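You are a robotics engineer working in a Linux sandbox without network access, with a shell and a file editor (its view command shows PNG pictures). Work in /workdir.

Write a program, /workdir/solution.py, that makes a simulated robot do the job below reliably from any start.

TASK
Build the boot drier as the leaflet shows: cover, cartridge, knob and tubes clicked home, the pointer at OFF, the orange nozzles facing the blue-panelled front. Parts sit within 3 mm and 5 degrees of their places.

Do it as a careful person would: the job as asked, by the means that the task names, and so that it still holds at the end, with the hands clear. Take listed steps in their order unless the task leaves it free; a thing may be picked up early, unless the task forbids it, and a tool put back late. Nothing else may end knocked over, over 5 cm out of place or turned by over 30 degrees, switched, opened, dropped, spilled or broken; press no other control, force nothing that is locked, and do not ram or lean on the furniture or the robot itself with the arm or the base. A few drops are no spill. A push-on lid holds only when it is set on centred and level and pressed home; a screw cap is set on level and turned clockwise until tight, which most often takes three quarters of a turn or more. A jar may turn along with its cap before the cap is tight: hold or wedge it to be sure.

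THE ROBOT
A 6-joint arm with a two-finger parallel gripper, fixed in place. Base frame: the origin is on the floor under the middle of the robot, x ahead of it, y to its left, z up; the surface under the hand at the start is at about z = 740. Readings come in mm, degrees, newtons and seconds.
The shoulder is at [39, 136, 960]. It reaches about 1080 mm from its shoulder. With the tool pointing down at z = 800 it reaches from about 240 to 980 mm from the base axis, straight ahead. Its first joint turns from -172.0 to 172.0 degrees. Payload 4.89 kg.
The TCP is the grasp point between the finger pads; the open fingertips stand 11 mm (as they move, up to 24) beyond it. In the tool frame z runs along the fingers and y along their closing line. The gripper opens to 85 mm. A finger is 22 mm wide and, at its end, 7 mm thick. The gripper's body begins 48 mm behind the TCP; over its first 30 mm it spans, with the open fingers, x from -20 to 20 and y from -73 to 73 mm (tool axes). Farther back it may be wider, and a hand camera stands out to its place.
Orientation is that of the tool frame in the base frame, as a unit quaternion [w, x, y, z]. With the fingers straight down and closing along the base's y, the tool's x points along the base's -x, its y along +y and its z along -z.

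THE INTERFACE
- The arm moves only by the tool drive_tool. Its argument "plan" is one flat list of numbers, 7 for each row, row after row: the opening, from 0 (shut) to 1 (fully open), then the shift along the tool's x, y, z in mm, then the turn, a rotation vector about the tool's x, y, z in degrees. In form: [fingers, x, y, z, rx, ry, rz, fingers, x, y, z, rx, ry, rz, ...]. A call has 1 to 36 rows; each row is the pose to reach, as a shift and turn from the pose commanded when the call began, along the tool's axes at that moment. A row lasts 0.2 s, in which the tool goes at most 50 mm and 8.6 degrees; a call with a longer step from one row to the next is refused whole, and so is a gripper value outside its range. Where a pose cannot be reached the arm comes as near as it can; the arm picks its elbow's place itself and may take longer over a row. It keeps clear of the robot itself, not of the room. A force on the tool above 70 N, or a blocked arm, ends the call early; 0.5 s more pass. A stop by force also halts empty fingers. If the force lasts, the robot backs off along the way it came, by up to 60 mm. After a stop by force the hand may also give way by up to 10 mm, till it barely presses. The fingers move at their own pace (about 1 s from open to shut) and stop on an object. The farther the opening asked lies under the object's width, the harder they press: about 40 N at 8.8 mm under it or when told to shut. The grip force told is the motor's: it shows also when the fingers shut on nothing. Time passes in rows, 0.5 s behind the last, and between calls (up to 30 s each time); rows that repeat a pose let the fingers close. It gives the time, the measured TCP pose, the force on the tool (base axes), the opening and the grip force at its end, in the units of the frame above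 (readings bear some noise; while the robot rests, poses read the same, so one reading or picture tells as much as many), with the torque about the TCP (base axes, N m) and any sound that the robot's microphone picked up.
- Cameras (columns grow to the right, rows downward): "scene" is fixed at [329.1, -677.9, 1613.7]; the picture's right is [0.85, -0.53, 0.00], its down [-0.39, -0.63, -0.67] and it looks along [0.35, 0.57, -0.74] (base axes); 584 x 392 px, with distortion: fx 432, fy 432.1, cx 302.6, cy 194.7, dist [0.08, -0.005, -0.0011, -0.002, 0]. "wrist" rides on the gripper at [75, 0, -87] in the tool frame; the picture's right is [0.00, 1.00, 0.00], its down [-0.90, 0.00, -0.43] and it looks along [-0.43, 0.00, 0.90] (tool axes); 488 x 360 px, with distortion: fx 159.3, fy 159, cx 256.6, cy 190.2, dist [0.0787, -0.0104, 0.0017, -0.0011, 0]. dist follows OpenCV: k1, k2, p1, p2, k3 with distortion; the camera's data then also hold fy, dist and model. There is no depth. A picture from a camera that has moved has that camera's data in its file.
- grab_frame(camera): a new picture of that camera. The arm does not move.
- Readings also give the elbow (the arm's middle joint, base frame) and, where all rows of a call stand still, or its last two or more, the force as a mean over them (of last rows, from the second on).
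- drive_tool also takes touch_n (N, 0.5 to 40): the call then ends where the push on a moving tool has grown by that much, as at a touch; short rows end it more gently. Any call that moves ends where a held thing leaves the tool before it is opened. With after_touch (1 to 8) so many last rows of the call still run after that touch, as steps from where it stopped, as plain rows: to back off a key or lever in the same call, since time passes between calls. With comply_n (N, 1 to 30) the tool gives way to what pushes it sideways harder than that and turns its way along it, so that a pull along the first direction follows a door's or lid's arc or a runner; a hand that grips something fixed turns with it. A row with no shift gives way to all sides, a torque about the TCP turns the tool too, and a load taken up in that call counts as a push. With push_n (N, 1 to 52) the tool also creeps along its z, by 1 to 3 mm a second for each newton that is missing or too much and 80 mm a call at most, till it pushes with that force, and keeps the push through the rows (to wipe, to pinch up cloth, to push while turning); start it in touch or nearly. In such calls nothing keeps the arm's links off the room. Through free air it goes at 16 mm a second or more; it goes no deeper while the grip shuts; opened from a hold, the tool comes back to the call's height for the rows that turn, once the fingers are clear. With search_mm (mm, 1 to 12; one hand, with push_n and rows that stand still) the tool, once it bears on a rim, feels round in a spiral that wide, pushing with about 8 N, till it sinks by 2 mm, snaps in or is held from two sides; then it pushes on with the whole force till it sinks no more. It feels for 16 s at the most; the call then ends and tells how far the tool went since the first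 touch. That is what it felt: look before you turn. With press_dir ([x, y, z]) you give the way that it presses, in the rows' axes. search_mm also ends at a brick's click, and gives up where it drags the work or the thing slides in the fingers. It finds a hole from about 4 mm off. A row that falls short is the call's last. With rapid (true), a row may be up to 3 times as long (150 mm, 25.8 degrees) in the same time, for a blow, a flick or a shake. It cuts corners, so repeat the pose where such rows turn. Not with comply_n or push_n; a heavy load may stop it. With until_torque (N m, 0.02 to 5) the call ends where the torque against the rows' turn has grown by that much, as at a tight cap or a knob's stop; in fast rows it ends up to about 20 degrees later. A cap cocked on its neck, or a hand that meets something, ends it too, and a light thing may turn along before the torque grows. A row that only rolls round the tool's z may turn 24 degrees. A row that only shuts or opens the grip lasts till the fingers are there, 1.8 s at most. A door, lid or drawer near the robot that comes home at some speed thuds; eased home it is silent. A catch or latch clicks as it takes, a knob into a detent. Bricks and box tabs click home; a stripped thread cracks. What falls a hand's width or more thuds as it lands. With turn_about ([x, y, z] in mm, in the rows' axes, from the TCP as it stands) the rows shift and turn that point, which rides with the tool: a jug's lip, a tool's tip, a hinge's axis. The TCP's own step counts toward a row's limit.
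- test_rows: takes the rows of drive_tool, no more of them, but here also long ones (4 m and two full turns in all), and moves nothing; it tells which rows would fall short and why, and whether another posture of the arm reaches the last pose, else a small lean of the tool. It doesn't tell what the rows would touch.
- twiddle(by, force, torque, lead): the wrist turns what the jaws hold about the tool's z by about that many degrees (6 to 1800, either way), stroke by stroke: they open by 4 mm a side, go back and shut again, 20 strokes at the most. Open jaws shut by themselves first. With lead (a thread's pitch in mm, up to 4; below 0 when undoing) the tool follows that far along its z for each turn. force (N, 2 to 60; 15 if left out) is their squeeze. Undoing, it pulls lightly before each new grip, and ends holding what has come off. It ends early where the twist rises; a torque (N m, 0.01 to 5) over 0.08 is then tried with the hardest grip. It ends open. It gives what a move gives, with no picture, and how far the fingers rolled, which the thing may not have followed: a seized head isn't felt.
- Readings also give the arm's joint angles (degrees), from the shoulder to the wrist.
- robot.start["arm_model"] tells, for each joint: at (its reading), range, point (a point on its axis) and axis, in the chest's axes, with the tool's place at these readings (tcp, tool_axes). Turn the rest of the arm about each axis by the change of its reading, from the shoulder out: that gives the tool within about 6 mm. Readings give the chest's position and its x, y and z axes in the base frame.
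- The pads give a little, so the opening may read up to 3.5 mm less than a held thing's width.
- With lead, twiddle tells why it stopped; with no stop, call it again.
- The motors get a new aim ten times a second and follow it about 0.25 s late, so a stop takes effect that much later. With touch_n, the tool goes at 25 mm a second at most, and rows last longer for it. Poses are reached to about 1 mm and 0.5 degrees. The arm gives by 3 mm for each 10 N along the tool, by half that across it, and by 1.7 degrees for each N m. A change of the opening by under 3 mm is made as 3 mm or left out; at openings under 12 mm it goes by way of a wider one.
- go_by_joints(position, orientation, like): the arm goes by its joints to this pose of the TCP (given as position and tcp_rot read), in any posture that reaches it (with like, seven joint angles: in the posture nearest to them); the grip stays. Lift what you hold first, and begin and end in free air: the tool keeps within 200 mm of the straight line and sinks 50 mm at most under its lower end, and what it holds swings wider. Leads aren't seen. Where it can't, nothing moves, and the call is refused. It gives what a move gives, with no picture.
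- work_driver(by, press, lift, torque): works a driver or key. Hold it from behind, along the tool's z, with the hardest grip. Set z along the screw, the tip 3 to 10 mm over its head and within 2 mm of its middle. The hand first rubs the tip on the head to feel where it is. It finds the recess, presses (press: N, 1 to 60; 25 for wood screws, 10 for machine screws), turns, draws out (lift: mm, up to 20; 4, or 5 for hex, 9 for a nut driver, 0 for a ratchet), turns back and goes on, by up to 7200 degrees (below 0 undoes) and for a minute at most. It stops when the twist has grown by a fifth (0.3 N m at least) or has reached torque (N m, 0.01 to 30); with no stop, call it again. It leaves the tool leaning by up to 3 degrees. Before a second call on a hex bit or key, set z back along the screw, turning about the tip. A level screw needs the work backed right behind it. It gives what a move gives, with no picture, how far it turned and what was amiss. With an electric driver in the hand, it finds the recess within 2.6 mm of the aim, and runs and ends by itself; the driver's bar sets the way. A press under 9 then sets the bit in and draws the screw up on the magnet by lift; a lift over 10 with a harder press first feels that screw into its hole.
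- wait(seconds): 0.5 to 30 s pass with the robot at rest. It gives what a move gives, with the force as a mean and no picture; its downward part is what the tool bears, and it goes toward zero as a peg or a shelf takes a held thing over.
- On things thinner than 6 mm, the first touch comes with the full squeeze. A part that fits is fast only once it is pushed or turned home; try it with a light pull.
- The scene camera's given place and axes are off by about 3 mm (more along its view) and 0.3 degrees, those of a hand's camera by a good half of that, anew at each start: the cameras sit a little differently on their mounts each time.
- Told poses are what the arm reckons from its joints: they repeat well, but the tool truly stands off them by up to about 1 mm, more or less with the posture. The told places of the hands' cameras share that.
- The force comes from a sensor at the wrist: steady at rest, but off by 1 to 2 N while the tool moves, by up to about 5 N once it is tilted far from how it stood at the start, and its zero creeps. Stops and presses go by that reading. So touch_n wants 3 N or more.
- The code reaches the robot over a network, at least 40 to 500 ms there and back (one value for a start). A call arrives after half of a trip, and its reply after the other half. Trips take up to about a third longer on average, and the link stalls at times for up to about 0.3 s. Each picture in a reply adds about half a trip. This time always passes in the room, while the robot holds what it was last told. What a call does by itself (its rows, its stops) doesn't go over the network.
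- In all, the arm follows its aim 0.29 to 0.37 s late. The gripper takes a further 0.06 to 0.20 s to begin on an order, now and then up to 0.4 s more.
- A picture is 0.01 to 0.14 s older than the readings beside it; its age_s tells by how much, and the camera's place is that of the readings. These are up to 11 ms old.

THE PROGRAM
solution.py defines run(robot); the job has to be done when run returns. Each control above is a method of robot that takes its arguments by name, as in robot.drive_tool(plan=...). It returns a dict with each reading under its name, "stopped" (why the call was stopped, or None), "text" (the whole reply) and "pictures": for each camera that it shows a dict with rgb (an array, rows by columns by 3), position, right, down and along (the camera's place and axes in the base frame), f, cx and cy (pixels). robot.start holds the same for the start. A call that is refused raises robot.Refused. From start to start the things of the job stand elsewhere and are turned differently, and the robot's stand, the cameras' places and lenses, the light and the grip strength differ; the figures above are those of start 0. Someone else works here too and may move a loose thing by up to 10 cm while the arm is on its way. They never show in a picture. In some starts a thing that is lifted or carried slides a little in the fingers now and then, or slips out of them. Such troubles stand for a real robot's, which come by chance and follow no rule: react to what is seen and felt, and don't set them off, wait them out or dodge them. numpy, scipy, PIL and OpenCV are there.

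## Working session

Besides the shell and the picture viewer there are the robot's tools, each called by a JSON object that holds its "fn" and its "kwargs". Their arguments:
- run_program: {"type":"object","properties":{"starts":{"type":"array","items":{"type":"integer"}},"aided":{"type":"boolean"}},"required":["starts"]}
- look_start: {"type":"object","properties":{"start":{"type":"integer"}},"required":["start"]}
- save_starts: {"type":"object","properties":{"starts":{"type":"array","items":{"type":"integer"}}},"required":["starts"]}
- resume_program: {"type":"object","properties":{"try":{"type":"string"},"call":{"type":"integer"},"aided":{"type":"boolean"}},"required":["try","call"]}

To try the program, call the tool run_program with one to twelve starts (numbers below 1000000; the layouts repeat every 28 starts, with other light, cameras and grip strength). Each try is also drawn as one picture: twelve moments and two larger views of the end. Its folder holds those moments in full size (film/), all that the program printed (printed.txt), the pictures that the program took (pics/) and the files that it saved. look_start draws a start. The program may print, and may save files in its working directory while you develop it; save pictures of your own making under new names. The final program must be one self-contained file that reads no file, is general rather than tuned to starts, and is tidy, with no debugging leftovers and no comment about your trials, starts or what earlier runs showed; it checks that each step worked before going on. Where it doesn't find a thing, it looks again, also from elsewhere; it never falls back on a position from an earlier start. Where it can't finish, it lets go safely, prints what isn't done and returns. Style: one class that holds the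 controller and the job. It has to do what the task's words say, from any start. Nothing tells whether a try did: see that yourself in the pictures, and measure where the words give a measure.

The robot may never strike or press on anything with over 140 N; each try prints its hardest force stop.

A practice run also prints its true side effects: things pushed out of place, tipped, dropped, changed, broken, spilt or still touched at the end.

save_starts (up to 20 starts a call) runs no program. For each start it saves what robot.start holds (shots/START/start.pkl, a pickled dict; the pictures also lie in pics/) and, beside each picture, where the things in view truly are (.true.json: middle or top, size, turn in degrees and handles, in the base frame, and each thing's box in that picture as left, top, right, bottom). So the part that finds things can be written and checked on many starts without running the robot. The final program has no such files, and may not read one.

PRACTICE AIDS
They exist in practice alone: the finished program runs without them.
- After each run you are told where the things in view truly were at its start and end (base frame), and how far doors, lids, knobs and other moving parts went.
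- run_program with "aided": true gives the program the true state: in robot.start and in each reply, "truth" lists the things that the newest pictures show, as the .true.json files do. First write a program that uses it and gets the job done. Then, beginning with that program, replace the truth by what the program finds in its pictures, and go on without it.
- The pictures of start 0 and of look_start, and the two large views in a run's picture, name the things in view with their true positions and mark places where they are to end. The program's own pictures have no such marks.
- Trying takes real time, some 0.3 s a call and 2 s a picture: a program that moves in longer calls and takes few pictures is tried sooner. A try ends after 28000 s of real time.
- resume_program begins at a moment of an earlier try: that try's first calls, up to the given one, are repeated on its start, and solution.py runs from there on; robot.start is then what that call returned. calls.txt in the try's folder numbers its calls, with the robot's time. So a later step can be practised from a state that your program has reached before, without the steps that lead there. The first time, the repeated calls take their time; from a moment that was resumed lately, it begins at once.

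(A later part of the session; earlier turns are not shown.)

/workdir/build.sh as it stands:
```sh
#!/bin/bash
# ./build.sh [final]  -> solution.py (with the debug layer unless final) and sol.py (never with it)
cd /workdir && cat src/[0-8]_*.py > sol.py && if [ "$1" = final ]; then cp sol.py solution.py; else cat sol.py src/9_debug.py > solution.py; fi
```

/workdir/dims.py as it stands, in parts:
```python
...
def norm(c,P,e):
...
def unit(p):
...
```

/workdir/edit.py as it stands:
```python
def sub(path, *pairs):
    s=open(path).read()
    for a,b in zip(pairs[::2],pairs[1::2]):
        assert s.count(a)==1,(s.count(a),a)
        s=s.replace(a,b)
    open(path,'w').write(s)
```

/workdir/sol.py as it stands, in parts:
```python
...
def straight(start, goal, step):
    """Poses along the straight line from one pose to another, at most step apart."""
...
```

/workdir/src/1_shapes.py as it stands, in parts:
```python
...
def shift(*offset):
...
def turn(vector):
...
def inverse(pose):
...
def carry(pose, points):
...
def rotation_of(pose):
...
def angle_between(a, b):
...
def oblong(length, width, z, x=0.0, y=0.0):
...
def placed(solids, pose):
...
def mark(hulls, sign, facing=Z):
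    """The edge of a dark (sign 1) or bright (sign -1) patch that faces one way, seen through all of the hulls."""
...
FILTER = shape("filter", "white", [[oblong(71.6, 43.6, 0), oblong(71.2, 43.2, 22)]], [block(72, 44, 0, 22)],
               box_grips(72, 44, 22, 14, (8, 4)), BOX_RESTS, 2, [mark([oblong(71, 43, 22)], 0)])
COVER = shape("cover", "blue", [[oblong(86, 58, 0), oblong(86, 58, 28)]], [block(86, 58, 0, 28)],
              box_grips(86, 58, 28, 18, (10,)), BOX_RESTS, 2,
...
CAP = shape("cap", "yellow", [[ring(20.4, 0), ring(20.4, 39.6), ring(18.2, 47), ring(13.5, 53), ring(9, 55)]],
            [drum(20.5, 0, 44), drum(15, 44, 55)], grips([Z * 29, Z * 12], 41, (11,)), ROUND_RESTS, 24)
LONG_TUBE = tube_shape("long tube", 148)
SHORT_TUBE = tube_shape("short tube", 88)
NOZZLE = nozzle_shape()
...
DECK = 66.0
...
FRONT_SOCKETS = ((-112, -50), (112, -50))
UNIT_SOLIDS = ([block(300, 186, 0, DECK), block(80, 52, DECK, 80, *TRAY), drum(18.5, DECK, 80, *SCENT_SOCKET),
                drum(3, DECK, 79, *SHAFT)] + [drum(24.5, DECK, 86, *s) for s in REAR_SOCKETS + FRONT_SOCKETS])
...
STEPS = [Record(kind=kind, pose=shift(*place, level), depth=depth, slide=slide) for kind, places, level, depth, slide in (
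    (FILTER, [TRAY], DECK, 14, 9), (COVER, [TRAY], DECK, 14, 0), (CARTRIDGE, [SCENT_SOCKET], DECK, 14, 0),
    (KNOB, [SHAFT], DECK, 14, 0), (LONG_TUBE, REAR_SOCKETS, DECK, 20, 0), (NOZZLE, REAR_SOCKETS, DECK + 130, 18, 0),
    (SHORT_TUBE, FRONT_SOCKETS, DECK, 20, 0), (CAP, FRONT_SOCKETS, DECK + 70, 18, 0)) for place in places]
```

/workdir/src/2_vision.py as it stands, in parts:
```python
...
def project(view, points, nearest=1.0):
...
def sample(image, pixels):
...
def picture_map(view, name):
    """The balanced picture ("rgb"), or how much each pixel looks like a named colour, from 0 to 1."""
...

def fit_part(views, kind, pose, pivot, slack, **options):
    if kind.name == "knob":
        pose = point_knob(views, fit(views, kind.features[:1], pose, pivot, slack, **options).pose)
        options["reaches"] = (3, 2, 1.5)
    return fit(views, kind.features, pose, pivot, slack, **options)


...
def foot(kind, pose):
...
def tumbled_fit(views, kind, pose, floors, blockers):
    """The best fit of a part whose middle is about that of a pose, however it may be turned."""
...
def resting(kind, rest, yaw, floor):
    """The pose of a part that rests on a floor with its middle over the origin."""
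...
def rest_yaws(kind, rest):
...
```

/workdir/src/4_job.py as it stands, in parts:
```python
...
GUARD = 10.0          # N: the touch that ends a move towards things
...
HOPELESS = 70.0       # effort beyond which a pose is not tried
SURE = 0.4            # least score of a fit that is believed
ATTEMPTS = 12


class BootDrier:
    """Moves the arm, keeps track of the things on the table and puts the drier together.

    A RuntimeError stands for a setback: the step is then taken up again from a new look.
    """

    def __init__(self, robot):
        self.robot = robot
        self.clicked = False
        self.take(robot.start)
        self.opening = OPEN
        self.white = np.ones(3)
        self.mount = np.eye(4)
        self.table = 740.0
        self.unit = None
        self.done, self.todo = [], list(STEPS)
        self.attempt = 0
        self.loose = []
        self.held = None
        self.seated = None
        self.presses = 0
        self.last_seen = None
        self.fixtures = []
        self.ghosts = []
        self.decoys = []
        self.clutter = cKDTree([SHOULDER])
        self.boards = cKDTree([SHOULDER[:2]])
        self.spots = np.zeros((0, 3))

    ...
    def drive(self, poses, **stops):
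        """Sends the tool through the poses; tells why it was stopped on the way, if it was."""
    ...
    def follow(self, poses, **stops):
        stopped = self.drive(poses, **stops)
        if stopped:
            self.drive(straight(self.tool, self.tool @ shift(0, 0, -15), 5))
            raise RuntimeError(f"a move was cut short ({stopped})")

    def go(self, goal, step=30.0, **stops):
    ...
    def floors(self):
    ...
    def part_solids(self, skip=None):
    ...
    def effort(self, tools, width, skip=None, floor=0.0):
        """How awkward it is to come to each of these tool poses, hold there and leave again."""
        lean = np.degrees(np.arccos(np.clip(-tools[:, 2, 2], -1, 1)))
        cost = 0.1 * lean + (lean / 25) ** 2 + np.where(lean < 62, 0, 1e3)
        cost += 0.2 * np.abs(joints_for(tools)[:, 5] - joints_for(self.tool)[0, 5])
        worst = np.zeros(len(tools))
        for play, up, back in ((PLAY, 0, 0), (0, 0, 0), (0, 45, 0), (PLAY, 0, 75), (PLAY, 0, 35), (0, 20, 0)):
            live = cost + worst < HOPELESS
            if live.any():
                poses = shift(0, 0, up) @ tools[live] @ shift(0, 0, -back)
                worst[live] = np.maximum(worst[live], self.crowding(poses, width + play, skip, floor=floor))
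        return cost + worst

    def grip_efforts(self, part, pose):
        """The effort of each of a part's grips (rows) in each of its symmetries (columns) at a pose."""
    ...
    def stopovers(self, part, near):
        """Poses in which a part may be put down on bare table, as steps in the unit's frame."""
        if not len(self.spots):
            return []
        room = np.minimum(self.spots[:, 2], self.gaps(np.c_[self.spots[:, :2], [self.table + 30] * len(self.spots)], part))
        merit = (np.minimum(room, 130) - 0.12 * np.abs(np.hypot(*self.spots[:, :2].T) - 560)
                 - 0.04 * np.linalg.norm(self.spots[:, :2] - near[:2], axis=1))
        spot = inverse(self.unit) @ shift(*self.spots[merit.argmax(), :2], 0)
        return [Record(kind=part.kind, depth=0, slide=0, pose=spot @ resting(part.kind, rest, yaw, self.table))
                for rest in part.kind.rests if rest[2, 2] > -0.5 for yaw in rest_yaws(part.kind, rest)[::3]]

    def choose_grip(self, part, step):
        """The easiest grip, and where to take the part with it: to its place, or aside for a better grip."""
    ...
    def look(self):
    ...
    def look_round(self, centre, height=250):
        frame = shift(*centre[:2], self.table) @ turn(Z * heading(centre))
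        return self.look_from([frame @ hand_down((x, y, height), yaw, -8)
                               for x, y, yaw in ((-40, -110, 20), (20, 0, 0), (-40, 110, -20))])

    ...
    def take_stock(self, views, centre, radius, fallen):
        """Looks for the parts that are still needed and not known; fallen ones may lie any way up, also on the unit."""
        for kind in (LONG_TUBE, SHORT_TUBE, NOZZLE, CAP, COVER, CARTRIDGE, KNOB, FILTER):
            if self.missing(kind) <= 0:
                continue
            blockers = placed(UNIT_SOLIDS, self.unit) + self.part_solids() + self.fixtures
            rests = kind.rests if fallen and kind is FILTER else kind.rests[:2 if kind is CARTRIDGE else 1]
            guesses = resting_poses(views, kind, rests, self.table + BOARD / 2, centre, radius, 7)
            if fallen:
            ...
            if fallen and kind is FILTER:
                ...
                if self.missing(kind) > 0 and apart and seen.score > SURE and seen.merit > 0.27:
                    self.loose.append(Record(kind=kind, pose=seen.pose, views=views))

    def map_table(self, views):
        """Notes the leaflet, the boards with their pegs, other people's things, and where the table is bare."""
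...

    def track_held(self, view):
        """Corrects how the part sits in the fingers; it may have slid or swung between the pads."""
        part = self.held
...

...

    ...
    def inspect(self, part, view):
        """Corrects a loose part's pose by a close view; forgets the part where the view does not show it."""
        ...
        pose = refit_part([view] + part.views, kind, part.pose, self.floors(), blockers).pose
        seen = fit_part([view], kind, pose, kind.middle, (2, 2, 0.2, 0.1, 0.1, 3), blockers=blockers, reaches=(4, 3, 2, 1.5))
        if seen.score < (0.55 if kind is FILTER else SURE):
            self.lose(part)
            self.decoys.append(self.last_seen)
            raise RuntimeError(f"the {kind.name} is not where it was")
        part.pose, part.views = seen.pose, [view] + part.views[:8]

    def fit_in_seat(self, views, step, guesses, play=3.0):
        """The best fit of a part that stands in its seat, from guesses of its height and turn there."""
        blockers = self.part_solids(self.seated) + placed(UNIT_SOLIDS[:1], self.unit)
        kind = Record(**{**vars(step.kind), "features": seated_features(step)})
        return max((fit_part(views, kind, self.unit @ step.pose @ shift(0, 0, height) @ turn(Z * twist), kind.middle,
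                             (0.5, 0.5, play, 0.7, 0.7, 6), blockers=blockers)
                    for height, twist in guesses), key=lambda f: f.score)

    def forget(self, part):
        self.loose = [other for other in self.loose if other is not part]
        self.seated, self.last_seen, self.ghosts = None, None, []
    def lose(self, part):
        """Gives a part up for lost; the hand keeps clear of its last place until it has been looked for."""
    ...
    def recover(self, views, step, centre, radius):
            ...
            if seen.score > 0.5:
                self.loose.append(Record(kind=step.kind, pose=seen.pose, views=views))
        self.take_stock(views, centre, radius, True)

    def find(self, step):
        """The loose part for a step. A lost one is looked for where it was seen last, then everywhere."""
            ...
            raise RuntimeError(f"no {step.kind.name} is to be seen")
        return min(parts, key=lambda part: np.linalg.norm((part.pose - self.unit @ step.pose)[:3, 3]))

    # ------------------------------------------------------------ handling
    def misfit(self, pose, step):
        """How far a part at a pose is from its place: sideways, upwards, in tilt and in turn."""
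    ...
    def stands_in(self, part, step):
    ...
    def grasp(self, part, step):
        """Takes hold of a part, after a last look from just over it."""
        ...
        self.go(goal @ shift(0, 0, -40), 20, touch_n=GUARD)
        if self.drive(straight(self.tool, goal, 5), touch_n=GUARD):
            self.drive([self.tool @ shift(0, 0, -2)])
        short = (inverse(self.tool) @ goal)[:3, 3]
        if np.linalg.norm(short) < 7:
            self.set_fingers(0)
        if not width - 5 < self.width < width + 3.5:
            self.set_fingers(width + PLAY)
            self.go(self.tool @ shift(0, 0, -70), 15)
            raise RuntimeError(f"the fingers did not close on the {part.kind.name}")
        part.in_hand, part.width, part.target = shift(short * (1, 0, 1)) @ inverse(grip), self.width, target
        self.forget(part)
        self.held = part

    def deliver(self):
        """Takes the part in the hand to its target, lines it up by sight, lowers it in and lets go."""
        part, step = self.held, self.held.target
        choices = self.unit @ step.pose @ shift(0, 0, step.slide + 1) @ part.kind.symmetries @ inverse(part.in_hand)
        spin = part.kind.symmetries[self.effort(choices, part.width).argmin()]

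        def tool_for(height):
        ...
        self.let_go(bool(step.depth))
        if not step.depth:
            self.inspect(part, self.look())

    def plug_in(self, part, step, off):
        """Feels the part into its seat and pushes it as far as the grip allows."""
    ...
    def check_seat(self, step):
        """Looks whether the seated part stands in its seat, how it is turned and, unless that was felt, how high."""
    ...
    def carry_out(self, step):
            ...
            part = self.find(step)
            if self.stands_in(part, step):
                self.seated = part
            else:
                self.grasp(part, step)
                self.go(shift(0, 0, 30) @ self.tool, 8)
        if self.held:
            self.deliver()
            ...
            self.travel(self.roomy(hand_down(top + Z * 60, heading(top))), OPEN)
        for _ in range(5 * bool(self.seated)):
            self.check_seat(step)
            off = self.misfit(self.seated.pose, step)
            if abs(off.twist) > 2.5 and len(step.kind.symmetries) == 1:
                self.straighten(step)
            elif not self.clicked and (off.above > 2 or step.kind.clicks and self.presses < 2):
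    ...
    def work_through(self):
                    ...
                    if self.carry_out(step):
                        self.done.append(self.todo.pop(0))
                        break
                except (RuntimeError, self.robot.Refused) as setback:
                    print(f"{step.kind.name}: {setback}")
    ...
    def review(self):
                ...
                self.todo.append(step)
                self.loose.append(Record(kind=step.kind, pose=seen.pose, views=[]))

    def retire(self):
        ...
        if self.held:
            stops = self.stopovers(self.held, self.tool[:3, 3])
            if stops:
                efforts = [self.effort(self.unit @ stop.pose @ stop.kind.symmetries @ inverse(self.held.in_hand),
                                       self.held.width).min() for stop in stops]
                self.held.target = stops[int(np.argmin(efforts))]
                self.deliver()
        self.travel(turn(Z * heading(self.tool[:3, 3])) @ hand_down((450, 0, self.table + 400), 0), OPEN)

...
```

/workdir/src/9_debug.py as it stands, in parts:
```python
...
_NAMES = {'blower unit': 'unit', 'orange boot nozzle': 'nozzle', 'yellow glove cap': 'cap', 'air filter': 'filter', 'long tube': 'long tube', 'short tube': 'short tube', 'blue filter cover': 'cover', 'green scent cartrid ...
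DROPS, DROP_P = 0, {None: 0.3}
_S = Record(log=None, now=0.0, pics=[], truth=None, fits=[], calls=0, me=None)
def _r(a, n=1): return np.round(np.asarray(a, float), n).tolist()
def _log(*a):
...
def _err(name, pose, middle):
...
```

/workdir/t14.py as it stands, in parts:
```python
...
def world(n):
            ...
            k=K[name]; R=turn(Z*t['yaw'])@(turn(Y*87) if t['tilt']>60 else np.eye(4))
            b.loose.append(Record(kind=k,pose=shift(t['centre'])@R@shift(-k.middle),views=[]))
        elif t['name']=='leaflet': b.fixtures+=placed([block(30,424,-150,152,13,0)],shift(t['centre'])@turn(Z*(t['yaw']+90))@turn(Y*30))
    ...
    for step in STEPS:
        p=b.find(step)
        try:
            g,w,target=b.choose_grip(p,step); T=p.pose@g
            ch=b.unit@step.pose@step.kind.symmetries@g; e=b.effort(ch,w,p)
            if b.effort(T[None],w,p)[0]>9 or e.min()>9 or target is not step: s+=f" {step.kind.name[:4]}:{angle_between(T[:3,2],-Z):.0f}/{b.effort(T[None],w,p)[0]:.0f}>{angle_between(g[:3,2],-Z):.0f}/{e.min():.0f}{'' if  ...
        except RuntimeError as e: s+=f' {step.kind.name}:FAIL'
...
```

View /workdir/tmp/a.png

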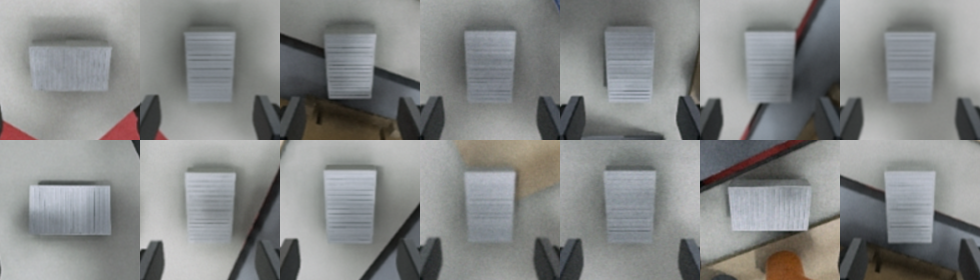

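```bash
cd /workdir && cat > e1.py <<'E'
from edit import sub
sub('src/1_shapes.py','''BOX_RESTS, 2, [mark([oblong(71, 43, 22)], 0)])''','''BOX_RESTS, 2,
               [mark([oblong(71, 43, 22)], 0), mark([oblong(71, 43, 0)], 0, -Z)])''')
sub('src/2_vision.py','''def fit_part(views''','''def face_pleats(views, pose):
    """The filter's pose, turned over if close views show its pleats below or its plain side above."""
    xs, ripples = np.arange(-28, 28, 0.5), []
    waves = np.hanning(len(xs)) * np.exp(2j * np.pi * xs / np.arange(4.2, 5.1, 0.1)[:, None]) * 4 / len(xs)
    for face in (pose, pose @ FILTER.flip):
        points = carry(face, [[(x, y, FILTER.height) for x in xs] for y in range(-13, 14, 2)])
        for view in views:
            pixels = project(view, points)
            if (angle_between(view.pose[:3, 3] - points[0, 0], face[:3, 2]) < 68 and sample(view.free, pixels).mean() > 0.9
                    and np.linalg.norm(pixels[0, -1] - pixels[0, 0]) > 42):
                profile = np.log(sample(picture_map(view, "rgb"), pixels).mean(2)).mean(0)
                ripples.append((np.abs(waves @ (profile - ndimage.gaussian_filter1d(profile, 6))).max(), face))
    if not ripples:
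        return pose
    ripple, face = max(ripples, key=lambda r: r[0])
    return face if ripple > 0.004 else face @ FILTER.flip


def fit_part(views''')
sub('src/4_job.py',
'''ATTEMPTS = 12''','''ATTEMPTS = 16''',
'''        self.decoys = []
''','''        self.decoys = []
        self.mishaps = []
''',
'''        if stopped:
            self.drive(straight(self.tool, self.tool @ shift(0, 0, -15), 5))
''','''        if stopped:
            self.mishaps.append(self.tool)
            self.drive(straight(self.tool, self.tool @ shift(0, 0, -15), 5))
''',
'''        worst = np.zeros(len(tools))
''','''        for mishap in self.mishaps:
            change = inverse(mishap) @ tools
            cost += 15 * ((np.linalg.norm(change[:, :3, 3], axis=1) < 100) & (np.linalg.norm(rotation_of(change), axis=1) < 22))
        worst = np.zeros(len(tools))
''',
'''        """Poses in which a part may be put down on bare table, as steps in the unit's frame."""
''','''        """Poses in which a part may be put down on bare table, as steps in the unit's frame; upright comes first.

        A part that is tilted in some other way may also be put down as it is, to settle there.
        """
''',
'''        return [Record(kind=part.kind, depth=0, slide=0, pose=spot @ resting(part.kind, rest, yaw, self.table))
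                for rest in part.kind.rests if rest[2, 2] > -0.5 for yaw in rest_yaws(part.kind, rest)[::3]]
''','''        rests = [rest for rest in part.kind.rests if rest[2, 2] > -0.5]
        if all(angle_between(rest[2, :3], part.pose[2, :3]) > 10 for rest in rests):
            rests.append(turn(rotation_of(part.pose)))
        return [Record(kind=part.kind, depth=0, slide=0, pose=spot @ resting(part.kind, rest, yaw, self.table))
                for rest in rests for yaw in rest_yaws(part.kind, rest)[::3]]

    def hemmed_in(self):
        """A loose part that the long tubes and nozzles would put out of easy reach, and a nearer place for it."""
        tall = [solid for step in STEPS if step.kind in (LONG_TUBE, NOZZLE)
                for solid in placed(step.kind.solids, self.unit @ step.pose)]
        for part in [part for part in self.loose if part.kind in (SHORT_TUBE, CAP) and len(self.spots)]:
            now, self.ghosts = self.grip_efforts(part, part.pose).min(), tall
            later, self.ghosts = self.grip_efforts(part, part.pose).min(), []
            if now < HOPELESS and later > max(now + 10, 25):
                return part, self.stopovers(part, part.pose[:3, 3])[0]
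        return None
''',
'''                               for x, y, yaw in ((-40, -110, 20), (20, 0, 0), (-40, 110, -20))])''',
'''                               for x, y, yaw in ((20 - height / 4, -110, 20), (20, 0, 0), (20 - height / 4, 110, -20))])''',
'''                    self.loose.append(Record(kind=kind, pose=seen.pose, views=views))

    def map''','''                    self.loose.append(loose_part(kind, seen.pose, views, fallen))

    def map''',
'''        seen = fit_part([view], kind, pose, kind.middle, (2, 2, 0.2, 0.1, 0.1, 3), blockers=blockers, reaches=(4, 3, 2, 1.5))
        if seen.score < (0.55 if kind is FILTER else SURE):
            self.lose(part)
            self.decoys.append(self.last_seen)
            raise RuntimeError(f"the {kind.name} is not where it was")
        part.pose, part.views = seen.pose, [view] + part.views[:8]
''','''        seen = fit_part([view], kind, pose, kind.middle, (2, 2, 0.2, 0.1, 0.1, 3), blockers=blockers, reaches=(4, 3, 2, 1.5))
        self.confirm(part, seen, [view] + part.views[:8])

    def study(self, part):
        """Makes out from close by how a part lies that has fallen or been moved."""
        views = self.look_round(carry(part.pose, part.kind.middle), foot(part.kind, part.pose) - self.table + 130)
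        blockers = self.part_solids(part) + placed(UNIT_SOLIDS, self.unit)
        self.confirm(part, tumbled_fit(views, part.kind, part.pose, self.floors(), blockers), views)
        part.vague = False

    def confirm(self, part, seen, views):
        if seen.score < (0.5 if part.kind is FILTER else SURE):
            self.lose(part)
            self.decoys.append(self.last_seen)
            raise RuntimeError(f"the {part.kind.name} is not where it was")
        part.pose, part.views = face_pleats(views, seen.pose) if part.kind is FILTER and part.fallen else seen.pose, views
''',
'''                self.loose.append(Record(kind=step.kind, pose=seen.pose, views=views))
''','''                self.loose.append(loose_part(step.kind, seen.pose, views))
''',
'''        return min(parts, key=lambda part: np.linalg.norm((part.pose - self.unit @ step.pose)[:3, 3]))
''','''        part = min(parts, key=lambda part: np.linalg.norm((part.pose - self.unit @ step.pose)[:3, 3]))
        if part.vague:
            self.study(part)
        return part
''',
'''        if self.drive(straight(self.tool, goal, 5), touch_n=GUARD):
            self.drive([self.tool @ shift(0, 0, -2)])
''','''        if self.drive(straight(self.tool, goal, 5), touch_n=GUARD):
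            self.drive([self.tool @ shift(0, 0, -2)])
''',
'''        if not width - 5 < self.width < width + 3.5:
''','''        if not width - 5 < self.width < width + 3.5:
            self.mishaps.append(goal)
''',
'''part.in_hand, part.width, part.target = shift(short * (1, 0, 1)) @ inverse(grip), self.width, target
''','''part.in_hand, part.width = shift(short * (1, 0, 1)) @ inverse(grip), self.width
        part.target, part.tries = target, 0
''',
'''    def deliver(self):
        """Takes the part in the hand to its target, lines it up by sight, lowers it in and lets go."""
        part, step = self.held, self.held.target
        choices = self.unit @ step.pose @ shift(0, 0, step.slide + 1) @ part.kind.symmetries @ inverse(part.in_hand)
        spin = part.kind.symmetries[self.effort(choices, part.width).argmin()]
''','''    def placing(self, step):
        """The effort of setting the part in the hand in a place, in each of its symmetries."""
        part = self.held
        return self.effort(self.unit @ step.pose @ shift(0, 0, step.slide + 1) @ part.kind.symmetries
                           @ inverse(part.in_hand), part.width)

    def give_up_target(self):
        """Aims the part in the hand at bare table instead, to be taken afresh from there."""
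        part = self.held
        part.pose = self.tool @ part.in_hand
        part.target = min(self.stopovers(part, self.tool[:3, 3]) or [part.target], key=lambda stop: self.placing(stop).min())

    def deliver(self):
        """Takes the part in the hand to its target, lines it up by sight, lowers it in and lets go."""
        part = self.held
        part.tries += 1
        if part.tries > 2:
            self.give_up_target()
        step = part.target
        spin = part.kind.symmetries[self.placing(step).argmin()]
''',
'''        if not step.depth:
            self.inspect(part, self.look())
''','''        if not step.depth:
            part.vague = part.fallen
            self.inspect(part, self.look())
''',
'''            if self.stands_in(part, step):
                self.seated = part
            else:
                self.grasp(part, step)
''','''            if self.stands_in(part, step):
                self.seated = part
            else:
                early = self.hemmed_in() if step is FIRST_TALL_STEP and self.attempt < 6 else None
                self.grasp(*early or (part, step))
''',
'''        for _ in range(5 * bool(self.seated)):
            self.check_seat(step)
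            off = self.misfit(self.seated.pose, step)
            if abs(off.twist) > 2.5 and len(step.kind.symmetries) == 1:
''','''        for tries in range(5 * bool(self.seated)):
            self.check_seat(step)
            off = self.misfit(self.seated.pose, step)
            if abs(off.twist) > min(2.5 + 0.5 * tries, 4.0) and len(step.kind.symmetries) == 1:
''',
'''                        self.done.append(self.todo.pop(0))
''','''                        self.done.append(self.todo.pop(0))
                        self.mishaps, self.decoys = [], []
''',
'''self.loose.append(Record(kind=step.kind, pose=seen.pose, views=[]))''','''self.loose.append(loose_part(step.kind, seen.pose, []))''',
'''            stops = self.stopovers(self.held, self.tool[:3, 3])
            if stops:
                efforts = [self.effort(self.unit @ stop.pose @ stop.kind.symmetries @ inverse(self.held.in_hand),
                                       self.held.width).min() for stop in stops]
                self.held.target = stops[int(np.argmin(efforts))]
                self.deliver()
''','''            self.give_up_target()
            self.deliver()
''',
'''class BootDrier:''','''def loose_part(kind, pose, views, fallen=False):
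    """A part that is still to be fitted; one that may have fallen is vague until it has been seen from close by."""
    return Record(kind=kind, pose=pose, views=views, fallen=fallen, vague=fallen)


class BootDrier:''')
sub('src/1_shapes.py','''(CAP, FRONT_SOCKETS, DECK + 70, 18, 0)) for place in places]
''','''(CAP, FRONT_SOCKETS, DECK + 70, 18, 0)) for place in places]
FIRST_TALL_STEP = STEPS[4]
''')
sub('src/9_debug.py','''    def track_held(s''','''    def study(s, part):
        _S.fits.clear(); old = carry(part.pose, part.kind.middle)
        try: super().study(part)
        finally: _log(f'  study p{len(_S.pics)}', part.kind.name, 'best', max(_S.fits or [0]), 'moved', _r(carry(part.pose, part.kind.middle) - old), _err(part.kind.name, part.pose, part.kind.middle))
    def give_up_target(s):
        _log('  GIVE UP'); super().give_up_target()
    def track_held(s''')
sub('t14.py','''b.loose.append(Record(kind=k,pose=shift(t['centre'])@R@shift(-k.middle),views=[]))''','''b.loose.append(loose_part(k,shift(t['centre'])@R@shift(-k.middle),[]))''',
'''        p=b.find(step)
''','''        p=b.find(step)
        for _ in range(3*(step is FIRST_TALL_STEP)):
            h=b.hemmed_in()
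            if h: s+=' EARLY '+h[0].kind.name; b.choose_grip(*h); h[0].pose=b.unit@h[1].pose
''')
E
python3 e1.py && ./build.sh && (python3 t14.py 4 11 16 22 3 20 1 12 & python3 t14.py 0 2 5 17 19 21 24 25 > tmp/o2; wait; cat tmp/o2) | sed 's/filt:0.[0-9]>0.500//'
```

```text
4   cove:0/0>0/10 23s
11   cove:0/1>0/10 cart:27/24>60/13 EARLY cap 23s
16   cove:0/1>0/10 cart:3/4>90/1022* 23s
22   cove:0/3>0/10 cart:3/2>90/1022* EARLY cap 25s
3   cove:0/0>0/11 cart:3/5>90/1022* 23s
20  filt:30/13>30/505 cove:0/1>0/11 cart:3/1>90/1022* 27s
1   cove:0/1>0/11 cart:27/25>60/13 24s
12   cove:0/1>0/11 cart:3/8>90/1022* 21s
0   cove:0/4>0/10 cart:35/14>52/71* 24s
2   cove:0/1>0/10 25s
5   cove:0/1>0/10 28s
17  filt:10/9>10/501 cove:0/1>0/11 24s
19   cove:0/1>0/11 cart:35/7>52/11 22s
21   cove:0/1>0/10 cart:3/4>90/1022* 25s
24   cove:0/1>0/11 cart:27/37>60/13 23s
25   cove:0/0>0/10 24s
```

```bash
cd /workdir && python3 - <<'E'
from edit import sub
sub('src/4_job.py','''        part.pose = self.tool @ part.in_hand
        part.target''','''        part.pose, part.fallen = self.tool @ part.in_hand, True
        part.target''')
sub('src/9_debug.py',"DROPS, DROP_P = 0, {None: 0.3}","DROPS, DROP_P = 3, {None: 0.22, 'filter': 0.4}")
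E
./build.sh
```

```text
(no output)
```

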